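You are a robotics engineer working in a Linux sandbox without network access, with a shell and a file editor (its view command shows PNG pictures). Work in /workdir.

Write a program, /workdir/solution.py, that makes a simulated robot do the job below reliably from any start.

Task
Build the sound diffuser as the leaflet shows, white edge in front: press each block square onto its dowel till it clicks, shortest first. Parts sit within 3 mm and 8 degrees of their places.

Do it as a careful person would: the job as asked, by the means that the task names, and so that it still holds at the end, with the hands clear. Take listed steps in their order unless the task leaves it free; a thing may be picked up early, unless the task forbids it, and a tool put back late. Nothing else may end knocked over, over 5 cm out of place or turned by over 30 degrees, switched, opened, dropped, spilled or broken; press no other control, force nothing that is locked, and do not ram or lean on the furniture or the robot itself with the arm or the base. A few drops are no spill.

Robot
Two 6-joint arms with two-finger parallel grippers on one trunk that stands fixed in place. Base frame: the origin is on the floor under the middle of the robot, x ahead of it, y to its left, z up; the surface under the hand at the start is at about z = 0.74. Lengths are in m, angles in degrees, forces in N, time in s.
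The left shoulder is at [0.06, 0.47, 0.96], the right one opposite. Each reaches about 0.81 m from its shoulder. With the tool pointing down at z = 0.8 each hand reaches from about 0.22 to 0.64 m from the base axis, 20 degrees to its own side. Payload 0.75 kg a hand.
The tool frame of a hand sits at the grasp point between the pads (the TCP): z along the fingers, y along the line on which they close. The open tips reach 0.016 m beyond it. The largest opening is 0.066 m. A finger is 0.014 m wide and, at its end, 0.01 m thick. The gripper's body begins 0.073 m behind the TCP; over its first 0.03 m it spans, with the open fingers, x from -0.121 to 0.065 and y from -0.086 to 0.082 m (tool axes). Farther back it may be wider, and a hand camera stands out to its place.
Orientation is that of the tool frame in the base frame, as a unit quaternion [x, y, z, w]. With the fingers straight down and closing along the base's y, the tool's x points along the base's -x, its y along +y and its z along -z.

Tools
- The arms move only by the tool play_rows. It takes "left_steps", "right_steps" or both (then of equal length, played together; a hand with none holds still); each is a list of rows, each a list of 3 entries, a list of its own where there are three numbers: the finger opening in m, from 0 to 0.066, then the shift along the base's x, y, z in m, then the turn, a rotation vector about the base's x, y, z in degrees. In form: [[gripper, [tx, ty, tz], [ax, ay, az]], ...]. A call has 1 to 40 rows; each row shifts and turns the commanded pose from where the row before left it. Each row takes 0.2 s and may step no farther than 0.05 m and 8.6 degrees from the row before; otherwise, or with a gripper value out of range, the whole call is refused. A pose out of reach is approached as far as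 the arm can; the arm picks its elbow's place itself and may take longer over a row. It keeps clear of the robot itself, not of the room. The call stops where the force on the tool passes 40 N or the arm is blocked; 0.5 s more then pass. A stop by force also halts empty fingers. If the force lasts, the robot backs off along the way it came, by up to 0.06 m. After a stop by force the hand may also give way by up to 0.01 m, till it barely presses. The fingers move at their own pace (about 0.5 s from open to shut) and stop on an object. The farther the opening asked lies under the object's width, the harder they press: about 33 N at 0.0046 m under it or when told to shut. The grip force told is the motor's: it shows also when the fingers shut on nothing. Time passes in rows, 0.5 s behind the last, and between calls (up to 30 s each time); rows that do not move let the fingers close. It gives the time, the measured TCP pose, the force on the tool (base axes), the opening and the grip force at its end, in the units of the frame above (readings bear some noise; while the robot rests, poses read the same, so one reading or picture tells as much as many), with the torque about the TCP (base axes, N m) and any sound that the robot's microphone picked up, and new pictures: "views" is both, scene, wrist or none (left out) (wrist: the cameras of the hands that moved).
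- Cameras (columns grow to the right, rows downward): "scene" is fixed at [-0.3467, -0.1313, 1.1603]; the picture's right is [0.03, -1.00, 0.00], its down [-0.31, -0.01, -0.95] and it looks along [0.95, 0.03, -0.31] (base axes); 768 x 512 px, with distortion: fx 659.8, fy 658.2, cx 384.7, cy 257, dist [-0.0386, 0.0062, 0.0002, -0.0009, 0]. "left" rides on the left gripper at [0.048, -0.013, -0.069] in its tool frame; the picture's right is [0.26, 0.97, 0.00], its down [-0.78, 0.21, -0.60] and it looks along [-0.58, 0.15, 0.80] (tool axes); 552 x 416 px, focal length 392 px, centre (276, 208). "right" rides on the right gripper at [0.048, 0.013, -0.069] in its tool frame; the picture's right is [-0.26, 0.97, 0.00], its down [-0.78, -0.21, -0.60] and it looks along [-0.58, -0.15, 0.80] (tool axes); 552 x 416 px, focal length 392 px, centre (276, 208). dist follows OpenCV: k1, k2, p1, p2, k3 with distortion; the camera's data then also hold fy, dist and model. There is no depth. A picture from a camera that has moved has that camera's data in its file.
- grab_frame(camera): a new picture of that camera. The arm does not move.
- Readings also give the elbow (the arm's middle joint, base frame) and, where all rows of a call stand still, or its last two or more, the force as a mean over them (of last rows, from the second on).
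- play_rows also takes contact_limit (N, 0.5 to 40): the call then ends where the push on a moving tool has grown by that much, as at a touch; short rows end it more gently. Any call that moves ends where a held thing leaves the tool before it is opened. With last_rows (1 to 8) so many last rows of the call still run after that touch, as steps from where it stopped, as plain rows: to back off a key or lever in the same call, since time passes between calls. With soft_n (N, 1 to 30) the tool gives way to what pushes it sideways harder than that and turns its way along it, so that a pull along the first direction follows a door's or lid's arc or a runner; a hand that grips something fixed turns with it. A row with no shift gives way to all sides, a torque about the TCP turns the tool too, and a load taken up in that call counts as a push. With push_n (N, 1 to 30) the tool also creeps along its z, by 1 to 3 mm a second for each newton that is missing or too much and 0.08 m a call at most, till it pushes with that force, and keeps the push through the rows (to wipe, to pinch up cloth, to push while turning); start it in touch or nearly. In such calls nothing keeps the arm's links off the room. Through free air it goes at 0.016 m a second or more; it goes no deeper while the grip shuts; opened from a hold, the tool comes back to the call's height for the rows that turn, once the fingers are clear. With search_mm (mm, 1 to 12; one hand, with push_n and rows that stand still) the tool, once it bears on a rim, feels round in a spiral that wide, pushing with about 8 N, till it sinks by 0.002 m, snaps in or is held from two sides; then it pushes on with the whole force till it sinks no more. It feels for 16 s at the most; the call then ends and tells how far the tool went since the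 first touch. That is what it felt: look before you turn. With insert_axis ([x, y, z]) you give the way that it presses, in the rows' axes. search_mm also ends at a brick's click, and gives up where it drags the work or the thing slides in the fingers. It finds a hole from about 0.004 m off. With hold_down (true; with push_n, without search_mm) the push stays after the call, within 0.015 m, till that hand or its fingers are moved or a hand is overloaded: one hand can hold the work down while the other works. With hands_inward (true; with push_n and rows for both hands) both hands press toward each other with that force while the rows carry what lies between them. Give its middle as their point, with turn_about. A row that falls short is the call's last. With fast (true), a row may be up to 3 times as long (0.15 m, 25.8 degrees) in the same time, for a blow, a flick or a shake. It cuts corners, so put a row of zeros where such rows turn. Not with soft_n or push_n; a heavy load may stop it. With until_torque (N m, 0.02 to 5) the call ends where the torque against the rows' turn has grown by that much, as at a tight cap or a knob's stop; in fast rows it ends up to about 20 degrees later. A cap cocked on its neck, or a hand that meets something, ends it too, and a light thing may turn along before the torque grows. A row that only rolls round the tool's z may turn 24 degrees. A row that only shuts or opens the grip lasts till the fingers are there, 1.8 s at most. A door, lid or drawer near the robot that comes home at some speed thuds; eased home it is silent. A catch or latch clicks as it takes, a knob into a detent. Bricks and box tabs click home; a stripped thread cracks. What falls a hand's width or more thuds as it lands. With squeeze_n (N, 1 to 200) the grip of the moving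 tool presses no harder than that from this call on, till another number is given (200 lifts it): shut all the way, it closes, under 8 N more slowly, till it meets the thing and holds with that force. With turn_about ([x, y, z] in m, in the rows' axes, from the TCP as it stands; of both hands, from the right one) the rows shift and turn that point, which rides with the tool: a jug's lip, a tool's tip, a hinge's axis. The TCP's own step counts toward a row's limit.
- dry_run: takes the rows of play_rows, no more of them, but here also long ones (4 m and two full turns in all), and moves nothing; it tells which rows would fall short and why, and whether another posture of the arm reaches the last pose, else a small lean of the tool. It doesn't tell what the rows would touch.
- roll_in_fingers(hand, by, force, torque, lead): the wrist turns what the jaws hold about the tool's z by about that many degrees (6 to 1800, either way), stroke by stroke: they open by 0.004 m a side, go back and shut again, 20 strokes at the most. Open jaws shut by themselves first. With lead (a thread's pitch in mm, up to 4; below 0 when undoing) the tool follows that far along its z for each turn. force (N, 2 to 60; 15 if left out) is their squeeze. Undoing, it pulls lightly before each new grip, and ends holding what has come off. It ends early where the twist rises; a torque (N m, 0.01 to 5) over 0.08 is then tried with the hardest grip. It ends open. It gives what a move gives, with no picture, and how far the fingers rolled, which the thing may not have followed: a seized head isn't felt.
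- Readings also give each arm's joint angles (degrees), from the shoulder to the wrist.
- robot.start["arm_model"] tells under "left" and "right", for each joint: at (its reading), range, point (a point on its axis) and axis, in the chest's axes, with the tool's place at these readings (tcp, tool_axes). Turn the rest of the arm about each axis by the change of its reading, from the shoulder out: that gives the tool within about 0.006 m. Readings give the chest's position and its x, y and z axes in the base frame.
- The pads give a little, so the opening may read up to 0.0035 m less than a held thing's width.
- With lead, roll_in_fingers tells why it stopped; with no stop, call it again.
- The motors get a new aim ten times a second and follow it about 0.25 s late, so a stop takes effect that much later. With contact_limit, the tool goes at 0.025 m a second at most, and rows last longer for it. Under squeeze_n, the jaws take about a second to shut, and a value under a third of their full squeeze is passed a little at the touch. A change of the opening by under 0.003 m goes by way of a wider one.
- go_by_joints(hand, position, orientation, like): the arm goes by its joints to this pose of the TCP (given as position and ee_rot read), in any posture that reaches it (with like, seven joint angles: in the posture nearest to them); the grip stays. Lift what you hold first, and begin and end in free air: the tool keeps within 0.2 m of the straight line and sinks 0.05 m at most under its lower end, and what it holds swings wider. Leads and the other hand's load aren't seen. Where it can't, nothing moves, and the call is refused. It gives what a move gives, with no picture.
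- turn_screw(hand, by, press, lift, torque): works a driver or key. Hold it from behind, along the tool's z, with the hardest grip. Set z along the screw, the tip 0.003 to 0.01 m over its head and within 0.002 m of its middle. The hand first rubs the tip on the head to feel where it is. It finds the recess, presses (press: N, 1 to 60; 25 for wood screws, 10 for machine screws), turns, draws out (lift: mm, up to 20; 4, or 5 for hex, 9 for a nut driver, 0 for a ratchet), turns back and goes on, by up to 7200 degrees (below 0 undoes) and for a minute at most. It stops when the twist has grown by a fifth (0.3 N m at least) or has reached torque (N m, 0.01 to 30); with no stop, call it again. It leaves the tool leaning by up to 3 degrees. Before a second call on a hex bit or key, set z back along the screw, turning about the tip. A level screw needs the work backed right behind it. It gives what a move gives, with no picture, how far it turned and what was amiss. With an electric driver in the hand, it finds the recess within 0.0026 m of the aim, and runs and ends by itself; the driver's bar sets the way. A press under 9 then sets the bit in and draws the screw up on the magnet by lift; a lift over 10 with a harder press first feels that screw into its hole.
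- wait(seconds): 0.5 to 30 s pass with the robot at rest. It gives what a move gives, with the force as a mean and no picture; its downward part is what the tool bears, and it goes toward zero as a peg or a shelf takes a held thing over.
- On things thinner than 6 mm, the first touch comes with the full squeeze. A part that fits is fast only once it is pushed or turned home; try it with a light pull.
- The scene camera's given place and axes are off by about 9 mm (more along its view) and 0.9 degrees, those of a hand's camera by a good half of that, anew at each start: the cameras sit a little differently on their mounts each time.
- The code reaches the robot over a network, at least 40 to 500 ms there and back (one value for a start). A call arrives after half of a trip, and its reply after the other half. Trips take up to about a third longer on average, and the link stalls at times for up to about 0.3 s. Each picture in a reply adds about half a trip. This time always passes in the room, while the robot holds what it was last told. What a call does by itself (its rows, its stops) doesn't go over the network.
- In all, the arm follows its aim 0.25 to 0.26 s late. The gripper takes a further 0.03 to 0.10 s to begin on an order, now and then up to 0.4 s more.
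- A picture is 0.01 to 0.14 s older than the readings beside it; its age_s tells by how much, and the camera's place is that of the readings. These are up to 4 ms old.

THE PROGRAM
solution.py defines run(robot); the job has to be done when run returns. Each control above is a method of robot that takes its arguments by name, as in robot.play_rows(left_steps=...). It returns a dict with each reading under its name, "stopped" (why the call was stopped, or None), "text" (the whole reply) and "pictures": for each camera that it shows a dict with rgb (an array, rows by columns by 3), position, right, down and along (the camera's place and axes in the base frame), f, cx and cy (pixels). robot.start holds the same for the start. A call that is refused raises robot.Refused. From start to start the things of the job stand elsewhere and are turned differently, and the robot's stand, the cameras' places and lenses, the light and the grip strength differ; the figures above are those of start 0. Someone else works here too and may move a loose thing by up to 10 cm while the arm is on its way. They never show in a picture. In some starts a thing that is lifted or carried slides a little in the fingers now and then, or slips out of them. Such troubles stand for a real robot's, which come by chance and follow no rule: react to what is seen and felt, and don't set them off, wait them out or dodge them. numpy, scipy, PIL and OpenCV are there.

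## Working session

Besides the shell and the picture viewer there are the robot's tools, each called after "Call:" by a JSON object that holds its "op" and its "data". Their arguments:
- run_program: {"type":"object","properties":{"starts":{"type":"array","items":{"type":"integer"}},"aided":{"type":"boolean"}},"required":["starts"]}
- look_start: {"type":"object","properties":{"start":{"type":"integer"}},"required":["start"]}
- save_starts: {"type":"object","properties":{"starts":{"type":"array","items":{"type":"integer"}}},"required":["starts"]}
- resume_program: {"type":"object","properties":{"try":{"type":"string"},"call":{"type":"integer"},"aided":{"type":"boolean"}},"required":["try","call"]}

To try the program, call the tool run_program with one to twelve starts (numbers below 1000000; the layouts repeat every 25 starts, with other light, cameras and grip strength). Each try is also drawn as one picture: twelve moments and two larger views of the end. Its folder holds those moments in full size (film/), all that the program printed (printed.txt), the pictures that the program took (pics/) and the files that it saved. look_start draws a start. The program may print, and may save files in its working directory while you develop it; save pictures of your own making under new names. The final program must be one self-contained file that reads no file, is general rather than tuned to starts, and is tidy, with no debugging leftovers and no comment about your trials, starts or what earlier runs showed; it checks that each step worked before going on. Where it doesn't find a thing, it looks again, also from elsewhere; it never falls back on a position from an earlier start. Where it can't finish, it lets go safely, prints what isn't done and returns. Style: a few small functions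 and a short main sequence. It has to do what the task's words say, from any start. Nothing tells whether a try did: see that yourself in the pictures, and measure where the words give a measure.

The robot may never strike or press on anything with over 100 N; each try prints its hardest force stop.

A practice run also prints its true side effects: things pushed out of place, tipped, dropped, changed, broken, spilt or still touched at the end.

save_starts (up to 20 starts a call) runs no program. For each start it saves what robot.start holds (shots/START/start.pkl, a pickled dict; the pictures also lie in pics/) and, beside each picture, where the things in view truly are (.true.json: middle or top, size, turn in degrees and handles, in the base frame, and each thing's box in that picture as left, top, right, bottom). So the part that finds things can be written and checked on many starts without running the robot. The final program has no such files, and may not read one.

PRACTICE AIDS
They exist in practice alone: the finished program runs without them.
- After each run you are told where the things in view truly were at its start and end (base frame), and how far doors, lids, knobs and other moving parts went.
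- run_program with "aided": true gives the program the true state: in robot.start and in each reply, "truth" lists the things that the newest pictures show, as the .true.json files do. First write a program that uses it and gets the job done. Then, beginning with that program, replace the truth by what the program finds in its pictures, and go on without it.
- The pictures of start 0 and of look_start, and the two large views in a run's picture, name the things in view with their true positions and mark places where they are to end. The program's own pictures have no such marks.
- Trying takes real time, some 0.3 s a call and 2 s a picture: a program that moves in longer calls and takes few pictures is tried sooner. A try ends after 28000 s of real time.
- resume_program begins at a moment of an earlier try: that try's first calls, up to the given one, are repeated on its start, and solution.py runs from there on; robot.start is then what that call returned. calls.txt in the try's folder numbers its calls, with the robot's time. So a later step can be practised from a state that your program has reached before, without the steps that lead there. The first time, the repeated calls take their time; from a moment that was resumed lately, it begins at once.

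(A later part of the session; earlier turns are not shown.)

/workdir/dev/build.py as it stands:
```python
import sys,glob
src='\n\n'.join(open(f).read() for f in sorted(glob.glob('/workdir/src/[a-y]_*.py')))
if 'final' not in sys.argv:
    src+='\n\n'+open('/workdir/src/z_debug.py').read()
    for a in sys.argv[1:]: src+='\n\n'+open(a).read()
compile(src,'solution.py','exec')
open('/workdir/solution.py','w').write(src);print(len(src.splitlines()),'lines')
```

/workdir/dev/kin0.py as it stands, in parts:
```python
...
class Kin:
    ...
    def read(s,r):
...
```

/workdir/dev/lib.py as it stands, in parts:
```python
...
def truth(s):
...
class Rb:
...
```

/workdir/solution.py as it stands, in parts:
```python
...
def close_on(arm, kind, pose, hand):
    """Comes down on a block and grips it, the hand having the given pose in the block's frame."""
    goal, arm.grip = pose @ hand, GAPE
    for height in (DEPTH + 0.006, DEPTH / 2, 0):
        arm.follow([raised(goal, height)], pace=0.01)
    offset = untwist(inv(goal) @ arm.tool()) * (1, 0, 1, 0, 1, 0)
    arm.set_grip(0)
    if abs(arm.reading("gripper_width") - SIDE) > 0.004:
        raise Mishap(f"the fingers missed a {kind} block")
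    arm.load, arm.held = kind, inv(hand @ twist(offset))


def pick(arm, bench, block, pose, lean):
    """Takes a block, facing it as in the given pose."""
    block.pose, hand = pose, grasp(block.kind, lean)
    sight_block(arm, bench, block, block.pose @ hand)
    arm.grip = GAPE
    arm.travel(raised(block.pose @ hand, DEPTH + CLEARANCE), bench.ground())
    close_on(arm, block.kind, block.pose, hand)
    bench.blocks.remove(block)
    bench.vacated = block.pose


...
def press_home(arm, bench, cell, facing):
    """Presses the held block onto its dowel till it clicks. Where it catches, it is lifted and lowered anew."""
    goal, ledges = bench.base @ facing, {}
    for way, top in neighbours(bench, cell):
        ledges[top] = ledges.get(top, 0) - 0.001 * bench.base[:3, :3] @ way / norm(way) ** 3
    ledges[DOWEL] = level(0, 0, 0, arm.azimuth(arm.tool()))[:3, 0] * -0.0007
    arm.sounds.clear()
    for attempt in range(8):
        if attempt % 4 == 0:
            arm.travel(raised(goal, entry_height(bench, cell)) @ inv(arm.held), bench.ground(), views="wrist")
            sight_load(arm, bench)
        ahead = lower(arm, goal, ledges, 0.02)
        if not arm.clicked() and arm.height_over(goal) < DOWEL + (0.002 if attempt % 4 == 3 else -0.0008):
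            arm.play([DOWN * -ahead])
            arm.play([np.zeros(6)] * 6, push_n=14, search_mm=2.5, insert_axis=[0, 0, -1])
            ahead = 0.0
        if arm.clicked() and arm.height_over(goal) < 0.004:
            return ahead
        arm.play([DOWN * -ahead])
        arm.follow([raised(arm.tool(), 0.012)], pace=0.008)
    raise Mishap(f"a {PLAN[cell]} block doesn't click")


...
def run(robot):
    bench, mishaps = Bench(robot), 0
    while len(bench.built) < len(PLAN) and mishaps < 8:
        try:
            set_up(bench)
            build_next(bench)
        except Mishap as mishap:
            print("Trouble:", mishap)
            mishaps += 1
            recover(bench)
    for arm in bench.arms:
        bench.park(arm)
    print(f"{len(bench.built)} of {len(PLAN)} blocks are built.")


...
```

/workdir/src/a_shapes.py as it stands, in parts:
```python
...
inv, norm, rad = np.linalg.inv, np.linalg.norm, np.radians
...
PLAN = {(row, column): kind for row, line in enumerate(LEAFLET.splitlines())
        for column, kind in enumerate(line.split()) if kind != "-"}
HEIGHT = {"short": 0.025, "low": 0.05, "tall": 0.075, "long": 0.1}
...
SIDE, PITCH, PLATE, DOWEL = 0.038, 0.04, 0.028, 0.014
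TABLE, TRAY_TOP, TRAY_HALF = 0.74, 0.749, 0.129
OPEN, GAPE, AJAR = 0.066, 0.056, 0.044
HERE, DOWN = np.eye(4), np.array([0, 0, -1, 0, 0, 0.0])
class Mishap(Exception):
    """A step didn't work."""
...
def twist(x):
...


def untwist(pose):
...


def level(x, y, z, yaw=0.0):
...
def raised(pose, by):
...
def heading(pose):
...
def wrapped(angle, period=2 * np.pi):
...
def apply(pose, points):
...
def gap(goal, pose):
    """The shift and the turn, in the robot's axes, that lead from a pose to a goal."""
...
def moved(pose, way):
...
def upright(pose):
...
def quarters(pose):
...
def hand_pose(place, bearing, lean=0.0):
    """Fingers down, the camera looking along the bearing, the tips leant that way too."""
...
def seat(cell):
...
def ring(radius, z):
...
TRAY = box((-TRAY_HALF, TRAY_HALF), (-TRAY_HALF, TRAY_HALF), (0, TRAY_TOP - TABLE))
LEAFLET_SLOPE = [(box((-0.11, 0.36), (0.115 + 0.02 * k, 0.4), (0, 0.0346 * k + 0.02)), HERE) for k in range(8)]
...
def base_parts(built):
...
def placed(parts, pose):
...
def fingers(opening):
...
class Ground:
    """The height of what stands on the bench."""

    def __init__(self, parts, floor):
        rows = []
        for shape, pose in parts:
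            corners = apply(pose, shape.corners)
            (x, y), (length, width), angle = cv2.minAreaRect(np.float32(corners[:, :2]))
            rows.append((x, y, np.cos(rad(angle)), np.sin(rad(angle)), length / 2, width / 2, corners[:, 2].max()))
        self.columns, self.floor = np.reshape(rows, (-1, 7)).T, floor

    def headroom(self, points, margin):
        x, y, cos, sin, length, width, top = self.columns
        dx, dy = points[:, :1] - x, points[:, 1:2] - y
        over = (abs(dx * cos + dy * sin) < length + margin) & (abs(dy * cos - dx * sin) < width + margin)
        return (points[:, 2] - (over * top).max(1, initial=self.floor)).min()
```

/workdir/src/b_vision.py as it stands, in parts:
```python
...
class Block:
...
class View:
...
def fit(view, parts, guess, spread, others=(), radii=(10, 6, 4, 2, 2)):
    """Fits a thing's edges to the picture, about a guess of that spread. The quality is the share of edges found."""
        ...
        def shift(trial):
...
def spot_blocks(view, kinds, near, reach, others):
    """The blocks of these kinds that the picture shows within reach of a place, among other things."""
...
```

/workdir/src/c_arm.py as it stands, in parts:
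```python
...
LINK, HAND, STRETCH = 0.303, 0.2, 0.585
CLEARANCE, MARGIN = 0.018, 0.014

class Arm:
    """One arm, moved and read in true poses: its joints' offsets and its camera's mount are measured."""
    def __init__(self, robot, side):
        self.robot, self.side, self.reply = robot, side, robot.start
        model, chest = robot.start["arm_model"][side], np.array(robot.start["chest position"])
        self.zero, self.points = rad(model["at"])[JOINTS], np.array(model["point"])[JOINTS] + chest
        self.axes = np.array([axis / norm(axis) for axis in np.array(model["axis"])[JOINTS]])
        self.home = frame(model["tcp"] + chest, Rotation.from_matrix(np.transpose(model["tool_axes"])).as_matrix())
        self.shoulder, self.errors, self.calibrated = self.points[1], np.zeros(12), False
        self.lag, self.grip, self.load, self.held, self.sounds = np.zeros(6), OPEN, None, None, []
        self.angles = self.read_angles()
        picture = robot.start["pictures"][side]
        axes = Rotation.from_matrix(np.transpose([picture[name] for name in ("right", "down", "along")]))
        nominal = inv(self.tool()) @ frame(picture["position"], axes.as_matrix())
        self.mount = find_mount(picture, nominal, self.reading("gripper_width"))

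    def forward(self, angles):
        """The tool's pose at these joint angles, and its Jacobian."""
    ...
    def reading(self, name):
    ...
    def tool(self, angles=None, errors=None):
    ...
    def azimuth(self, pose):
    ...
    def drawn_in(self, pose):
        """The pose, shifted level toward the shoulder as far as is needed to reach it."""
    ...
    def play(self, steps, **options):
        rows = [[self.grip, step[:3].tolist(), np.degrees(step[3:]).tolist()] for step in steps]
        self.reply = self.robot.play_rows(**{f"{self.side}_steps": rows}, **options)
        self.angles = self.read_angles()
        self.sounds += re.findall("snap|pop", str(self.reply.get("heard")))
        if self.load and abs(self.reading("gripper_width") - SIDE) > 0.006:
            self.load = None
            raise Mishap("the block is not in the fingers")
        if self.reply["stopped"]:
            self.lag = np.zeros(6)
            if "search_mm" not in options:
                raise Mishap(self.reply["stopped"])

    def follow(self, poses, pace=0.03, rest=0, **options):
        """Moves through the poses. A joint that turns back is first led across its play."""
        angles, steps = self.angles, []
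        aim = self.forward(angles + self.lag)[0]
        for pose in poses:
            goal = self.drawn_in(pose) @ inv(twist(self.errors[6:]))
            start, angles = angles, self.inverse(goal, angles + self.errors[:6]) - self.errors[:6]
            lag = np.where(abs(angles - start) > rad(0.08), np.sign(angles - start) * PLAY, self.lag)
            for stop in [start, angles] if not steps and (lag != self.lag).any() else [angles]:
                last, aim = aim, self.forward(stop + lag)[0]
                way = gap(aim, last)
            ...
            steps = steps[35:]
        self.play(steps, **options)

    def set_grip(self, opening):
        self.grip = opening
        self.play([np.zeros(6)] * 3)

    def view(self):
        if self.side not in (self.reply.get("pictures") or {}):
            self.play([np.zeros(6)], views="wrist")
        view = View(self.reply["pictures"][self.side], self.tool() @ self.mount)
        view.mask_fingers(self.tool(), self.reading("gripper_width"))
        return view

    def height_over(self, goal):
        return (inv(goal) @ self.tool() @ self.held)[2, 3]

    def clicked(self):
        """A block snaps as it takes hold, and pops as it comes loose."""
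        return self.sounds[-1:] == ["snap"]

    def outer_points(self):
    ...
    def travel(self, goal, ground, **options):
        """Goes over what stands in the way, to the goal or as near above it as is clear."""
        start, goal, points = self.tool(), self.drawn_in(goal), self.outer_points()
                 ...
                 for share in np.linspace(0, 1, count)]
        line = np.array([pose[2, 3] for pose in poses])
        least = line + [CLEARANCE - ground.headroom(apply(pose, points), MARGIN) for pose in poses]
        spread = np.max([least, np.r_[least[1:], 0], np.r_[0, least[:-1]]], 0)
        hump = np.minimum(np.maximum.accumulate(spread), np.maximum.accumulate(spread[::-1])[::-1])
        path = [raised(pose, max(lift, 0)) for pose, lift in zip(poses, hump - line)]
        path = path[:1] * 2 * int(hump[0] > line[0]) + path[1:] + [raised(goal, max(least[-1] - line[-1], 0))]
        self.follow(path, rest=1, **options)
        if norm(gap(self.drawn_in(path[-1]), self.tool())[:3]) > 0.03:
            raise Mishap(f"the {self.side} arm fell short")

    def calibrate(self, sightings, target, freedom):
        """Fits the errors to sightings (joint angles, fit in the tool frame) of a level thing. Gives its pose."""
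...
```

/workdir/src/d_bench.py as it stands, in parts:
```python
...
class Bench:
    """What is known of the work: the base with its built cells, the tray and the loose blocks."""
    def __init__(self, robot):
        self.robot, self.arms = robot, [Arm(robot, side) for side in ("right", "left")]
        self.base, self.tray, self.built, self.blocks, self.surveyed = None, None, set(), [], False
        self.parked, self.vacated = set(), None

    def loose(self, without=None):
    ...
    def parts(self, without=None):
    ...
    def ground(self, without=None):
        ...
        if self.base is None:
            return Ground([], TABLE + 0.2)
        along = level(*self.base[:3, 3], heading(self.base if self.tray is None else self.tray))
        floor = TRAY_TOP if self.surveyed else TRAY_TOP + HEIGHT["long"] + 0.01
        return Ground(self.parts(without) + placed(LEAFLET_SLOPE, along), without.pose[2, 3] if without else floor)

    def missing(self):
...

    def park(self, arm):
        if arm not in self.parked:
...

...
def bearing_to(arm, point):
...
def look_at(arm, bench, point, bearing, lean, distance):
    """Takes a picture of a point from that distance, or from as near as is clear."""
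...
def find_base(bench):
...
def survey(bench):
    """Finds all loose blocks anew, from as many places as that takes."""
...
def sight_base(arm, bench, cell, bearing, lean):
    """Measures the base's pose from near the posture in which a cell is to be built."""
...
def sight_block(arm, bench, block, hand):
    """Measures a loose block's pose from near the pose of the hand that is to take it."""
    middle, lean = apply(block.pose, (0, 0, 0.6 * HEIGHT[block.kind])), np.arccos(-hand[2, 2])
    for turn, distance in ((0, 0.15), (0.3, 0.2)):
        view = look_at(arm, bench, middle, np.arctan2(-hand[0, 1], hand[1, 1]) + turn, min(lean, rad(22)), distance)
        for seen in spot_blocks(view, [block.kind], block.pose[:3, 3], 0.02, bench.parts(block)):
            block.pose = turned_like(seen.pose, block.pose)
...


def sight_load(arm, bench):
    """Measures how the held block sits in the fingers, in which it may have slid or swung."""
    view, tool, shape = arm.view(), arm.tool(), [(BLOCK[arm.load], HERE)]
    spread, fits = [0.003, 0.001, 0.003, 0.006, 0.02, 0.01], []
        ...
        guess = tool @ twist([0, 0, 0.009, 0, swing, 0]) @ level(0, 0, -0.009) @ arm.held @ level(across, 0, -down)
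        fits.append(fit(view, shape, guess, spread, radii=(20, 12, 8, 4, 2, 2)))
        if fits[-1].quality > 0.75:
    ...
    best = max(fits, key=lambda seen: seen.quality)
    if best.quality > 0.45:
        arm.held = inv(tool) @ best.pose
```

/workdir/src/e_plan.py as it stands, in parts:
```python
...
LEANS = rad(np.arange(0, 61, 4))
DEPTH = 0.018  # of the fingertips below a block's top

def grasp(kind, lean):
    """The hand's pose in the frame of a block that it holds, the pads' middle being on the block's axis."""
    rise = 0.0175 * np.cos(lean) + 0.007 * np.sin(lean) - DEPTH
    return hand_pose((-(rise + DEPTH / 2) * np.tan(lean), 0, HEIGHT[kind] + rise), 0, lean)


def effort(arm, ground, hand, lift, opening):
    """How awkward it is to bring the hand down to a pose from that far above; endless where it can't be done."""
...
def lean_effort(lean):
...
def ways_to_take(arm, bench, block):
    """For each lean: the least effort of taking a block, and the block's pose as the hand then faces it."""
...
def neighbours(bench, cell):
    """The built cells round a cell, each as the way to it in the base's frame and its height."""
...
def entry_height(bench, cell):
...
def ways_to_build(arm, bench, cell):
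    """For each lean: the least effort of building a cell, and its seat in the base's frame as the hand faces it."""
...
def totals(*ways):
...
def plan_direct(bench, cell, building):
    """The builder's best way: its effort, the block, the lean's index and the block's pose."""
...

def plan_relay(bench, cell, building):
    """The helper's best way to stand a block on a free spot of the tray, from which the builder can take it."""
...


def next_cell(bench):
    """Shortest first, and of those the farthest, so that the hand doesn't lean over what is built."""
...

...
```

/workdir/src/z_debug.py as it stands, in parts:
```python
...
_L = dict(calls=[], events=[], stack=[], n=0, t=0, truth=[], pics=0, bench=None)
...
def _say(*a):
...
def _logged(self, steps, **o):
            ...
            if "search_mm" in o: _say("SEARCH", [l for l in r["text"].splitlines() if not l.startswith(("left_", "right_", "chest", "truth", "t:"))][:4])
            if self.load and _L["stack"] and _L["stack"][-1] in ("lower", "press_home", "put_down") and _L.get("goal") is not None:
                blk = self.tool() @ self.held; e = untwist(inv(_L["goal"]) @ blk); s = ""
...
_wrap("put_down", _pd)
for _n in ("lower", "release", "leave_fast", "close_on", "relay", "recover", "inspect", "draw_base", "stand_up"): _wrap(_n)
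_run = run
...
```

```bash
cd /workdir && cp -r src src_v1 && python - <<'E'
import re
def sub(path, old, new):
    s=open(path).read(); assert s.count(old)==1,(path,old,s.count(old)); open(path,'w').write(s.replace(old,new))
A='src/a_shapes.py';C='src/c_arm.py';D='src/d_bench.py';P='src/e_plan.py'
sub(A,'''    """The height of what stands on the bench."""

    def __init__(self, parts, floor):''','''    """The height of what stands on the bench, and the ceiling under which loose things may turn up anywhere."""

    def __init__(self, parts, floor, ceiling):''')
sub(A,"self.columns, self.floor = np.reshape(rows, (-1, 7)).T, floor","self.columns, self.floor, self.ceiling = np.reshape(rows, (-1, 7)).T, floor, ceiling")
sub(A,"OPEN, GAPE, AJAR = 0.066, 0.056, 0.044","OPEN, GAPE, AJAR, NARROW = 0.066, 0.056, 0.044, 0.03")

sub(C,"CLEARANCE, MARGIN = 0.018, 0.014","CLEARANCE, MARGIN, TOUCH = 0.018, 0.014, 10")
sub(C,'''        self.lag, self.grip, self.load, self.held, self.sounds = np.zeros(6), OPEN, None, None, []
''','''        self.lag, self.strain, self.ahead = np.zeros(6), np.zeros(6), 0.0
        self.grip, self.load, self.held, self.sounds, self.popped_at = OPEN, None, HERE, [], None
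''')
sub(C,'''        self.sounds += re.findall("snap|pop", str(self.reply.get("heard")))
        if self.load and abs(self.reading("gripper_width") - SIDE) > 0.006:
            self.load = None
            raise Mishap("the block is not in the fingers")
        if self.reply["stopped"]:
            self.lag = np.zeros(6)
            if "search_mm" not in options:
                raise Mishap(self.reply["stopped"])

    def follow(self, poses, pace=0.03, rest=0, **options):
        """Moves through the poses. A joint that turns back is first led across its play."""
        angles, steps = self.angles, []
        aim = self.forward(angles + self.lag)[0]
''','''        heard = re.findall("snap|pop", str(self.reply.get("heard")))
        self.sounds += heard
        if "pop" in heard:
            self.popped_at = self.tool() @ self.held
        if self.reply["stopped"]:
            self.lag, self.strain, self.ahead = np.zeros(6), np.zeros(6), 0.0
        if self.load and abs(self.reading("gripper_width") - SIDE) > 0.006:
            self.load = None
            raise Mishap("the block is not in the fingers")
        if self.reply["stopped"] and "search_mm" not in options:
            raise Mishap(self.reply["stopped"])

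    def follow(self, poses, pace=0.03, rest=0, **options):
        """Moves through the poses, and gives the joint angles aimed at. A joint that turns back first crosses its play."""
        angles, steps = self.angles, []
        aim = self.forward(angles + self.lag + self.strain)[0]
        self.strain, self.ahead = np.zeros(6), 0.0
''')
sub(C,'''        self.play(steps, **options)

    def set_grip''','''        self.play(steps, **options)
        return angles

    def push(self, pose):
        """Steps toward a pose, keeping up the push: the command stays ahead by what the hand falls short."""
        strain, ahead, self.strain = self.strain, self.ahead, np.zeros(6)
        aimed = self.follow([pose], pace=0.008)
        self.ahead = max(0, ahead + self.tool()[2, 3] - pose[2, 3])
        self.strain = (strain + aimed - self.angles) * (self.ahead > 0.002)

    def ease(self, keep):
        """Takes the push off, but for so much of the command's lead."""
        if self.ahead > keep + 0.001:
            self.play([DOWN * (keep - self.ahead)])
        self.strain, self.ahead = np.zeros(6), 0.0

    def set_grip''')
sub(C,'''    def clicked(self):
        """A block snaps as it takes hold, and pops as it comes loose."""
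        return self.sounds[-1:] == ["snap"]
''','''    def clicked(self, since):
        """A block snaps as it takes hold, and pops as it comes loose."""
        return self.sounds[since:][-1:] == ["snap"]
''')
sub(C,'''        """Goes over what stands in the way, to the goal or as near above it as is clear."""''','''        """Goes over what stands in the way, then gently down to the goal or as near above it as is clear."""''')
sub(C,'''        line = np.array([pose[2, 3] for pose in poses])
        least = line + [CLEARANCE - ground.headroom(apply(pose, points), MARGIN) for pose in poses]
        spread = np.max([least, np.r_[least[1:], 0], np.r_[0, least[:-1]]], 0)
        hump = np.minimum(np.maximum.accumulate(spread), np.maximum.accumulate(spread[::-1])[::-1])
        path = [raised(pose, max(lift, 0)) for pose, lift in zip(poses, hump - line)]
        path = path[:1] * 2 * int(hump[0] > line[0]) + path[1:] + [raised(goal, max(least[-1] - line[-1], 0))]
        self.follow(path, rest=1, **options)
        if norm(gap(self.drawn_in(path[-1]), self.tool())[:3]) > 0.03:
''','''        line, clouds = np.array([pose[2, 3] for pose in poses]), [apply(pose, points) for pose in poses]
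        least = line + CLEARANCE - [min(ground.headroom(at, MARGIN), at[:, 2].min() - ground.ceiling) for at in clouds]
        spread = np.max([least, np.r_[least[1:], 0], np.r_[0, least[:-1]]], 0)
        hump = np.minimum(np.maximum.accumulate(spread), np.maximum.accumulate(spread[::-1])[::-1])
        path = [raised(pose, max(lift, 0)) for pose, lift in zip(poses, hump - line)]
        path = path[:1] * 2 * int(hump[0] > line[0]) + path[1:]
        end = raised(goal, max(CLEARANCE - ground.headroom(clouds[-1], MARGIN), 0))
        if path[-1][2, 3] > end[2, 3] + CLEARANCE:
            self.follow(path + [raised(path[-1], -0.012)], rest=1)
            self.follow([end], rest=1, contact_limit=TOUCH, **options)
        else:
            self.follow(path + [end], rest=1, **options)
        if norm(gap(self.drawn_in(end), self.tool())[:3]) > 0.03:
''')

sub(D,'''        self.robot, self.arms = robot, [Arm(robot, side) for side in ("right", "left")]
        self.base, self.tray, self.built, self.blocks, self.surveyed = None, None, set(), [], False
        self.parked, self.vacated = set(), None
''','''        self.arms, self.parked = [Arm(robot, side) for side in ("right", "left")], set()
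        self.base, self.tray, self.built, self.blocks, self.vacated = None, None, set(), [], None
        self.surveyed = self.alarmed = self.drawn = False
''')
sub(D,"return Ground([], TABLE + 0.2)","return Ground([], TABLE + 0.2, TABLE)")
sub(D,'''        return Ground(self.parts(without) + placed(LEAFLET_SLOPE, along), without.pose[2, 3] if without else floor)
''','''        return Ground(self.parts(without) + placed(LEAFLET_SLOPE, along), without.pose[2, 3] if without else floor,
                      TRAY_TOP + max([HEIGHT[block.kind] for block in self.blocks], default=0))
''')
sub(D,'''    def park(self, arm):''','''    def unfastened(self):
        """How many of the built blocks have come loose, by the sounds."""
        return len(self.built) - sum(arm.sounds.count("snap") - arm.sounds.count("pop") for arm in self.arms)

    def park(self, arm):''')
sub(D,'''    """Measures a loose block's pose from near the pose of the hand that is to take it."""
    middle, lean = apply(block.pose, (0, 0, 0.6 * HEIGHT[block.kind])), np.arccos(-hand[2, 2])
    for turn, distance in ((0, 0.15), (0.3, 0.2)):
        view = look_at(arm, bench, middle, np.arctan2(-hand[0, 1], hand[1, 1]) + turn, min(lean, rad(22)), distance)
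''','''    """Checks that nothing new stands by a loose block, and measures it from near the hand's pose for taking it."""
    middle, lean = apply(block.pose, (0, 0, 0.6 * HEIGHT[block.kind])), np.arccos(-hand[2, 2])
    bearing, kinds = np.arctan2(-hand[0, 1], hand[1, 1]), {other.kind for other in bench.blocks}
    if not bench.alarmed:
        view = look_at(arm, bench, middle, bearing, 0, 0.26)
        bench.alarmed = bool(spot_blocks(view, kinds, middle, 0.1, bench.parts()))
        if bench.alarmed:
            raise Mishap("a block seems to have been moved")
    for turn, distance in ((0, 0.15), (0.3, 0.2)):
        view = look_at(arm, bench, middle, bearing + turn, min(lean, rad(22)), distance)
''')
sub(D,'''def sight_load(arm, bench):
    """Measures how the held block sits in the fingers, in which it may have slid or swung."""
''','''def sight_load(arm, bench, least=0.0):
    """Measures how the held block sits in the fingers, and heeds a slide of more than the least."""
''')
sub(D,"fits.append(fit(view, shape, guess, spread, radii=(20, 12, 8, 4, 2, 2)))","fits.append(fit(view, shape, guess, spread, bench.parts(), (20, 12, 8, 4, 2, 2)))")
sub(D,"    if best.quality > 0.45:\n","    if best.quality > 0.45 and norm(gap(best.pose, tool @ arm.held)[:3]) > least:\n")

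sub(P,'''def grasp(kind, lean):
    """The hand's pose in the frame of a block that it holds, the pads' middle being on the block's axis."""
    rise = 0.0175 * np.cos(lean) + 0.007 * np.sin(lean) - DEPTH
    return hand_pose((-(rise + DEPTH / 2) * np.tan(lean), 0, HEIGHT[kind] + rise), 0, lean)
''','''def fingertips(height, lean, middle):
    """The hand's pose with its tips at a height, and its fingers crossing the z axis so far above that."""
    rise = 0.0175 * np.cos(lean) + 0.007 * np.sin(lean)
    return hand_pose(((middle - rise) * np.tan(lean), 0, height + rise), 0, lean)


def grasp(kind, lean):
    """The hand's pose in the frame of a block that it holds."""
    return fingertips(HEIGHT[kind] - DEPTH, lean, DEPTH / 2)
''')
s=open(P).read();i=s.index('def plan_relay');j=s.index('def next_cell')
s=s[:i]+'''def free_spots(bench):
    ground, marks = bench.ground(), np.linspace(-0.1, 0.1, 7)
    spots = [bench.tray @ level(x, y, TRAY_TOP - TABLE) for x in marks for y in marks if bench.tray is not None]
    spots += [bench.vacated] * (bench.vacated is not None)
    return [spot for spot in spots if ground.headroom(apply(spot, ring(SIDE * 0.7, 0.001)), MARGIN) > 0]


def plan_move(bench, blocks, onward):
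    """The best way for an arm to stand one of these like blocks on a free spot, given each spot's onward effort."""
    plans = [(np.inf, None)]
    spots = [(spot, onward(spot)) for spot in free_spots(bench)]
    for arm in bench.arms:
        takings = [(block, ways_to_take(arm, bench, block)) for block in blocks if arm.calibrated]
        takings = [(block, taking) for block, taking in takings if totals(taking).min() < np.inf]
        for spot, further in sorted(spots, key=lambda spot: spot[1]):
            if takings and further < min(plan[0] for plan in plans):
                putting = ways_to_take(arm, bench, Block(blocks[0].kind, spot))
                for block, taking in takings:
                    costs = totals(taking, putting)
                    best = costs.argmin()
                    plans.append((further + costs[best] / 2, (arm, block, taking[best][1], best, putting[best][1])))
    return min(plans, key=lambda plan: plan[0])


def plan_relay(bench, kind, building):
    """The best move that brings a block of this kind to where the builder can take it."""
    def onward(spot):
        return totals(ways_to_take(bench.arms[0], bench, Block(kind, spot)), building).min()

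    return plan_move(bench, [block for block in bench.blocks if block.kind == kind], onward)


def plan_clearing(bench, kind):
    """A move that takes away what stands nearest to a block of this kind."""
    def distance(pose):
        return min([norm(gap(block.pose, pose)[:2]) for block in bench.blocks
                    if block.kind == kind and block.pose is not pose], default=1)

    for block in sorted(bench.blocks, key=lambda block: distance(block.pose)):
        if distance(block.pose) < 0.11:
            cost, move = plan_move(bench, [block], lambda spot: 0.3 / distance(spot))
            if cost < np.inf:
                return move
    raise Mishap(f"no {kind} block can be brought to its dowel")


def plan_tamping(arm, bench, top):
    """The least effort of pressing on a block's top with shut fingers: the spot pressed, and the hand's pose to it."""
    ground, plans = bench.ground(), []
    for x, y, turn, lean in product((0, -0.011, 0.011), (0, -0.011, 0.011), rad(np.arange(0, 360, 45)), LEANS[::2]):
        spot, hand = top @ level(x, y, 0, turn), fingertips(0, lean, 0.007 * np.sin(lean))
        cost = effort(arm, ground, raised(spot @ hand, 0.006), 0.03, 0)
        plans.append((cost + 0.2 * lean_effort(lean) + 20 * np.hypot(x, y), spot, hand))
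    return min(plans, key=lambda plan: plan[0])


'''+s[j:]
open(P,'w').write(s)
E
cat > src/f_work.py <<'E'
# Working

STEP, FARTHEST, DRAW = 0.006, 0.728, 0.04


def close_on(arm, goal, width):
    """Comes down to a pose and grips a thing of that width."""
    for height in (DEPTH + 0.006, DEPTH / 2, 0):
        arm.follow([raised(goal, height)], pace=0.01, contact_limit=TOUCH)
    offset = untwist(inv(goal) @ arm.tool()) * (1, 0, 1, 0, 1, 0)
    arm.set_grip(0)
    if abs(arm.reading("gripper_width") - width + 0.001) > 0.004:
        raise Mishap("the fingers missed")
    return offset


def pick(arm, bench, block, pose, lean):
    """Takes a block, facing it as in the given pose."""
    block.pose, hand = pose, grasp(block.kind, lean)
    sight_block(arm, bench, block, block.pose @ hand)
    arm.grip = GAPE
    arm.travel(raised(block.pose @ hand, DEPTH + CLEARANCE), bench.ground())
    offset = close_on(arm, block.pose @ hand, SIDE)
    arm.load, arm.held = block.kind, inv(hand @ twist(offset))
    bench.blocks.remove(block)
    bench.vacated, bench.alarmed = block.pose, False


def hover(arm, bench, goal, height):
    """Brings the held block over its goal, however it has come to sit in the fingers."""
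    arm.travel(raised(goal, height) @ inv(arm.held), bench.ground(), views="wrist")
    planned = arm.held
    sight_load(arm, bench)
    if norm(gap(arm.held, planned)[:3]) > 0.004:
        arm.follow([raised(goal, height + lift) @ inv(arm.held) for lift in (0.01, 0)], pace=0.01, rest=1)


def lower(arm, goal, ledges, firm):
    """Lowers what is held by steps till it clicks or bears on something.

    Each ledge is a height at which it may catch, and how far aside to aim in order to pass it.
    """
    waits, since = Counter(), len(arm.sounds)
    outward = level(0, 0, 0, arm.azimuth(arm.tool()))[:3, :3]
    while True:
        block, height = arm.tool() @ arm.held, arm.height_over(goal)
        ledge = max((top for top in ledges if top < height + 0.001), default=-1)
        limit = firm if height < 0.006 else 0.0045 if height < ledge + 0.0015 else 0.012
        if arm.ahead > limit or height < -0.015 or arm.clicked(since):
            return
        way = gap(level(*ledges.get(ledge, (0, 0, 0))) @ raised(goal, height), block)
        forth, sideways, _ = way[:3] @ outward
        step = STEP
        if height < ledge + 0.008 and abs(sideways) > 0.0013 and waits[ledge] < 3:
            waits[ledge], step, forth = waits[ledge] + 1, 0, 0
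        way = np.r_[outward @ (0.55 * forth, 0.85 * sideways, -step), 0.5 * way[3:] * (step > 0)]
        arm.push(moved(block, way) @ inv(arm.held))


def back_off(arm, goal):
    arm.follow([raised(goal, arm.height_over(goal) + 0.011) @ inv(arm.held)], pace=0.008)


def release(arm, opening=AJAR + 0.006):
    """Opens the fingers under a light push, which keeps the block down, and draws them up."""
    arm.ease(0.005)
    arm.load = None
    arm.set_grip(opening)
    arm.follow([raised(arm.tool(), DEPTH + 0.015)], pace=0.012)
    arm.grip = OPEN


def put_down(arm, bench, spot):
    try:
        hover(arm, bench, spot, CLEARANCE)
        lower(arm, spot, {}, 0.004)
        if arm.height_over(spot) > 0.012:
            raise Mishap("the spot is taken")
    except Mishap:
        bench.blocks.append(Block("long", spot))
        raise
    bench.blocks.append(Block(arm.load, upright(arm.tool() @ arm.held)))
    release(arm)


def press_home(arm, bench, cell, facing):
    """Presses the held block onto its dowel till it clicks. Where it catches, it is lifted and lowered anew."""
    goal, ledges = bench.base @ facing, {}
    for way, top in neighbours(bench, cell):
        ledges[top] = ledges.get(top, 0) - 0.001 * bench.base[:3, :3] @ way / norm(way) ** 3
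    ledges[DOWEL] = level(0, 0, 0, arm.azimuth(goal @ inv(arm.held)))[:3, 0] * -0.0007
    hover(arm, bench, goal, entry_height(bench, cell))
    for attempt in range(7):
        since = len(arm.sounds)
        lower(arm, goal, ledges, 0.02)
        if arm.height_over(goal) > 0.003:
            sight_load(arm, bench, 0.0025)
        if not arm.clicked(since) and arm.height_over(goal) < DOWEL + (0.002 if attempt % 3 == 2 else -0.0008):
            arm.ease(0)
            arm.play([np.zeros(6)] * 6, push_n=14, search_mm=2.5, insert_axis=[0, 0, -1])
        if arm.clicked(since) and arm.height_over(goal) < 0.006:
            bench.built.add(cell)
            return
        back_off(arm, goal)
    raise Mishap(f"a {PLAN[cell]} block doesn't click")


def mend(arm, bench, cell, tolerated):
    """Presses on the blocks in and round a cell, the likeliest first, till what came loose has clicked again."""
    suspects = [other for other in bench.built if norm(np.subtract(other, cell)) < 1.5]
    if arm.clicked(0):
        suspects.remove(cell)
    for other in sorted(suspects, key=lambda other: norm(gap(bench.base @ seat(other), arm.popped_at)[:2])):
        if bench.unfastened() > tolerated:
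            cost, spot, hand = plan_tamping(arm, bench, bench.base @ raised(seat(other), HEIGHT[PLAN[other]]))
            if cost < np.inf:
                arm.grip, arm.held = 0, inv(hand)
                arm.travel(raised(spot, CLEARANCE) @ hand, bench.ground())
                lower(arm, spot, {}, 0.008)
                back_off(arm, spot)


def move_block(bench, arm, block, pose, lean, spot):
    pick(arm, bench, block, pose, LEANS[lean])
    put_down(arm, bench, spot)


def build_next(bench):
    """Builds the next cell, or first has its block passed over or freed."""
    arm, cell = bench.arms[0], next_cell(bench)
    building = ways_to_build(arm, bench, cell)
    cost, block, lean, pose = plan_direct(bench, cell, building)
    if cost > totals(building).min() + 3:
        relay_cost, relay = plan_relay(bench, PLAN[cell], building)
        if relay_cost + 3.5 < cost:
            return move_block(bench, *relay)
    if block is None:
        return move_block(bench, *plan_clearing(bench, PLAN[cell]))
    facing, unfastened = building[lean][1], bench.unfastened()
    sight_base(arm, bench, cell, heading(bench.base @ facing), LEANS[lean])
    pick(arm, bench, block, pose, LEANS[lean])
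    press_home(arm, bench, cell, facing)
    release(arm)
    if bench.unfastened() > unfastened:
        mend(arm, bench, cell, unfastened)


def draw_base(arm, bench):
    """Slides the base a little nearer by a front dowel, so that its far corner comes within easy reach."""
    cell, ground = max([(3, 1), (3, 2)], key=lambda cell: remoteness(bench, cell)), bench.ground()
    sight_base(arm, bench, cell, heading(bench.base) + np.pi / 2, rad(20))
    hands = {lean: bench.base @ quarters(seat(cell))[1] @ fingertips(0.004, lean, 0.005) for lean in LEANS}
    hand = hands[min(LEANS, key=lambda lean: effort(arm, ground, hands[lean], 0.03, NARROW) + lean_effort(lean))]
    arm.grip = NARROW
    arm.travel(raised(hand, DEPTH + CLEARANCE), ground)
    close_on(arm, hand, 0.008)
    toward = (arm.shoulder - bench.base[:3, 3]) * (1, 1, 0)
    shift, bench.drawn = level(*DRAW * toward / norm(toward)), True
    bench.base = shift @ bench.base
    arm.follow([level(*share * shift[:3, 3]) @ hand for share in (0.25, 0.5, 0.75, 1)], pace=0.006)
    release(arm, NARROW)
    sight_base(arm, bench, cell, heading(bench.base) + np.pi / 2, rad(20))


def set_up(bench):
    """Finds and measures whatever isn't known."""
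    if bench.base is None:
        find_base(bench)
    builder, helper = bench.arms
    if not builder.calibrated:
        bearing = heading(bench.base) + np.pi / 2
        bench.base = calibrate(builder, bench, base_parts(bench.built), bench.base, bearing, 0.05)
    if not bench.surveyed:
        survey(bench)
    if not helper.calibrated and bench.tray is not None:
        things = [(TRAY, HERE)] + placed(bench.loose(), inv(bench.tray))
        calibrate(helper, bench, things, bench.tray, bearing_to(helper, bench.tray[:3, 3]), 0.002)
    if not bench.drawn and not bench.built and max(remoteness(bench, cell) for cell in PLAN) > FARTHEST:
        draw_base(builder, bench)


def let_go(bench):
    """Stands a held block on a free spot, and draws the hands up and open."""
    for arm in bench.arms:
        if arm not in bench.parked:
            if arm.load:
                arm.follow([raised(arm.tool(), 0.02)], pace=0.008)
                ground, spots = bench.ground(), [pose for spot in free_spots(bench) for pose in quarters(spot)]
                put_down(arm, bench, min(spots + [bench.vacated],
                                         key=lambda spot: effort(arm, ground, spot @ inv(arm.held), 0.045, GAPE)))
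            arm.set_grip(min(arm.reading("gripper_width") + 0.012, OPEN))
            arm.follow([raised(arm.tool(), 0.05)], pace=0.012)
            arm.grip = OPEN


def work_on(bench, afresh):
    """Builds as far as it can; after a mishap it begins by letting go and looking anew."""
    if afresh:
        let_go(bench)
        bench.surveyed = False
    for _ in range(4 * len(PLAN)):
        if len(bench.built) < len(PLAN):
            set_up(bench)
            build_next(bench)
    sight_base(bench.arms[0], bench, (2, 1), heading(bench.base) + np.pi / 2, 0)


def run(robot):
    bench, mishaps, checked = Bench(robot), Counter(), False
    while not checked and mishaps[len(bench.built)] < 6:
        try:
            work_on(bench, afresh=bool(mishaps))
            checked = True
        except Mishap as mishap:
            print("Trouble:", mishap)
            mishaps[len(bench.built)] += 1
    for step in [lambda: checked or let_go(bench)] + [lambda arm=arm: bench.park(arm) for arm in bench.arms]:
        try:
            step()
        except Mishap as mishap:
            print("Trouble:", mishap)
    print(f"{len(bench.built)} of {len(PLAN)} blocks are built, {bench.unfastened()} loose, checked {checked}.")
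E
python - <<'E'
def sub(path, old, new):
    s=open(path).read(); assert s.count(old)==1,(path,old,s.count(old)); open(path,'w').write(s.replace(old,new))
P='/workdir/src/e_plan.py'
s=open(P).read();i=s.index('def next_cell')
s=s[:i]+'''def remoteness(bench, cell):
    return norm(((bench.base @ seat(cell))[:3, 3] - bench.arms[0].shoulder)[:2])


def next_cell(bench):
    """Shortest first, and of those the farthest, so that the hand doesn't lean over what is built."""
    return min(set(PLAN) - bench.built, key=lambda cell: (HEIGHT[PLAN[cell]], -remoteness(bench, cell)))
'''
open(P,'w').write(s)
Z='/workdir/src/z_debug.py'
sub(Z,'''("lower", "release", "leave_fast", "close_on", "relay", "recover", "inspect", "draw_base", "stand_up")''','''("lower", "release", "close_on", "move_block", "let_go", "mend", "back_off", "draw_base", "stand_up", "plan_clearing")''')
sub(Z,'''if self.load and _L["stack"] and _L["stack"][-1] in ("lower", "press_home", "put_down") and _L.get("goal") is not None:''','''if _L["stack"] and _L["stack"][-1] in ("lower", "back_off") and "mend" in _L["stack"]:
                _say(f"tip {(self.tool() @ self.held)[:3, 3] * 1000} F {np.array(self.reading('ft_force'))}")
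            if self.load and _L["stack"] and _L["stack"][-1] in ("lower", "press_home", "put_down", "back_off") and _L.get("goal") is not None:''')
E
cat > dev/t_plan.py <<'E'
from lib import *
# offline planner check on true layouts
for s in [int(a) for a in sys.argv[1:]] or range(25):
    t0=time.time();b=Bench(Rb(s));B,bl=truth(s);b.base=B;b.blocks=[Block(k,p) for k,p in bl];b.surveyed=True
    c=np.mean([p[:3,3] for k,p in bl if k in('low','tall')],0);b.tray=level(*c[:2],TABLE,B[0,0]*0+heading(B)+np.median([wrapped(heading(p)-heading(B),np.pi/2) for k,p in bl]))
    out=[];arm=b.arms[0]
    for a in b.arms: a.calibrated=True
    if max(remoteness(b,c) for c in PLAN)>FARTHEST:
        d=(arm.shoulder-B[:3,3])*(1,1,0);b.base=level(*(d/norm(d)*.036))@B@level(0,0,0,-.1);out.append('D')
    while len(b.built)<15:
        cell=next_cell(b);building=ways_to_build(arm,b,cell);cost,block,lean,pose=plan_direct(b,cell,building)
        if cost>totals(building).min()+3:
            rc,mv=plan_relay(b,PLAN[cell],building)
            if rc+3.5<cost: a,k,p,l,spot=mv;k.pose=spot;out.append(f'{a.side[0].upper()}{np.degrees(LEANS[l]):.0f}');continue
        if block is None:
            out.append(f'{cell}X'+('b' if np.isinf(totals(building).min()) else 'p'));ks=[k for k in b.blocks if k.kind==PLAN[cell]]
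            if ks: b.blocks.remove(ks[0])
        else: out.append(f'{np.degrees(LEANS[lean]):.0f}'+('!' if building[lean][0]>=1 else ''));b.blocks.remove(block)
        b.built.add(cell)
    print(s,' '.join(out),'%.0fs'%(time.time()-t0))
E
python dev/t_plan.py 0 5 8 16 21 23 14 22; python dev/build.py
```

```text
0 24! 16! 16! 16 36 20 16 16 28 24 28 32 44 48 L16 16 7s
5 D 36! 20! 24! L12 16 36 36 L16 16 L16 16 L16 36 L16 24 L16 28 L16 16 L16 28 L16 20 L16 20 10s
8 D 44! 24! 16! 16 52 40 36 36 L20 40 L16 40 L16 32 L16 16 L16 40 L16 36 L16 24 9s
16 D 40! 24! 16! 24 44 40 L16 20 L16 16 L16 40 L16 36 L16 32 L16 16 L16 36 L16 32 L16 20 10s
21 D 36! 28! 32! L16 24! 44 L16 36 L16 24 L16 24 L16 44 L16 32 L16 28 (3, 2)Xp L16 32 L16 28 L16 28 9s
23 D 36! 28! 16 16! 40 36 36 L16 16 48 L16 32 L16 28 L16 16 L16 32 L16 24 L16 24 9s
14 40! 24! 24! L12 16 48 40 44 L16 16 L16 40 L16 36 L16 32 L16 16 L16 36 L16 32 L16 20 9s
22 36! 20! 16! 20 36 36 36 44 L16 36 L16 28 L16 28 L28 16 L16 28 L16 24 L16 16 10s
1262 lines
```

```bash
cd /workdir && python - <<'E'
def sub(path, old, new):
    s=open(path).read(); assert s.count(old)==1,(path,old,s.count(old)); open(path,'w').write(s.replace(old,new))
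sub('src/f_work.py','''                back_off(arm, spot)

''','''                back_off(arm, spot)
    arm.grip = OPEN

''')
E
python dev/build.py
```

```text
1263 lines
```

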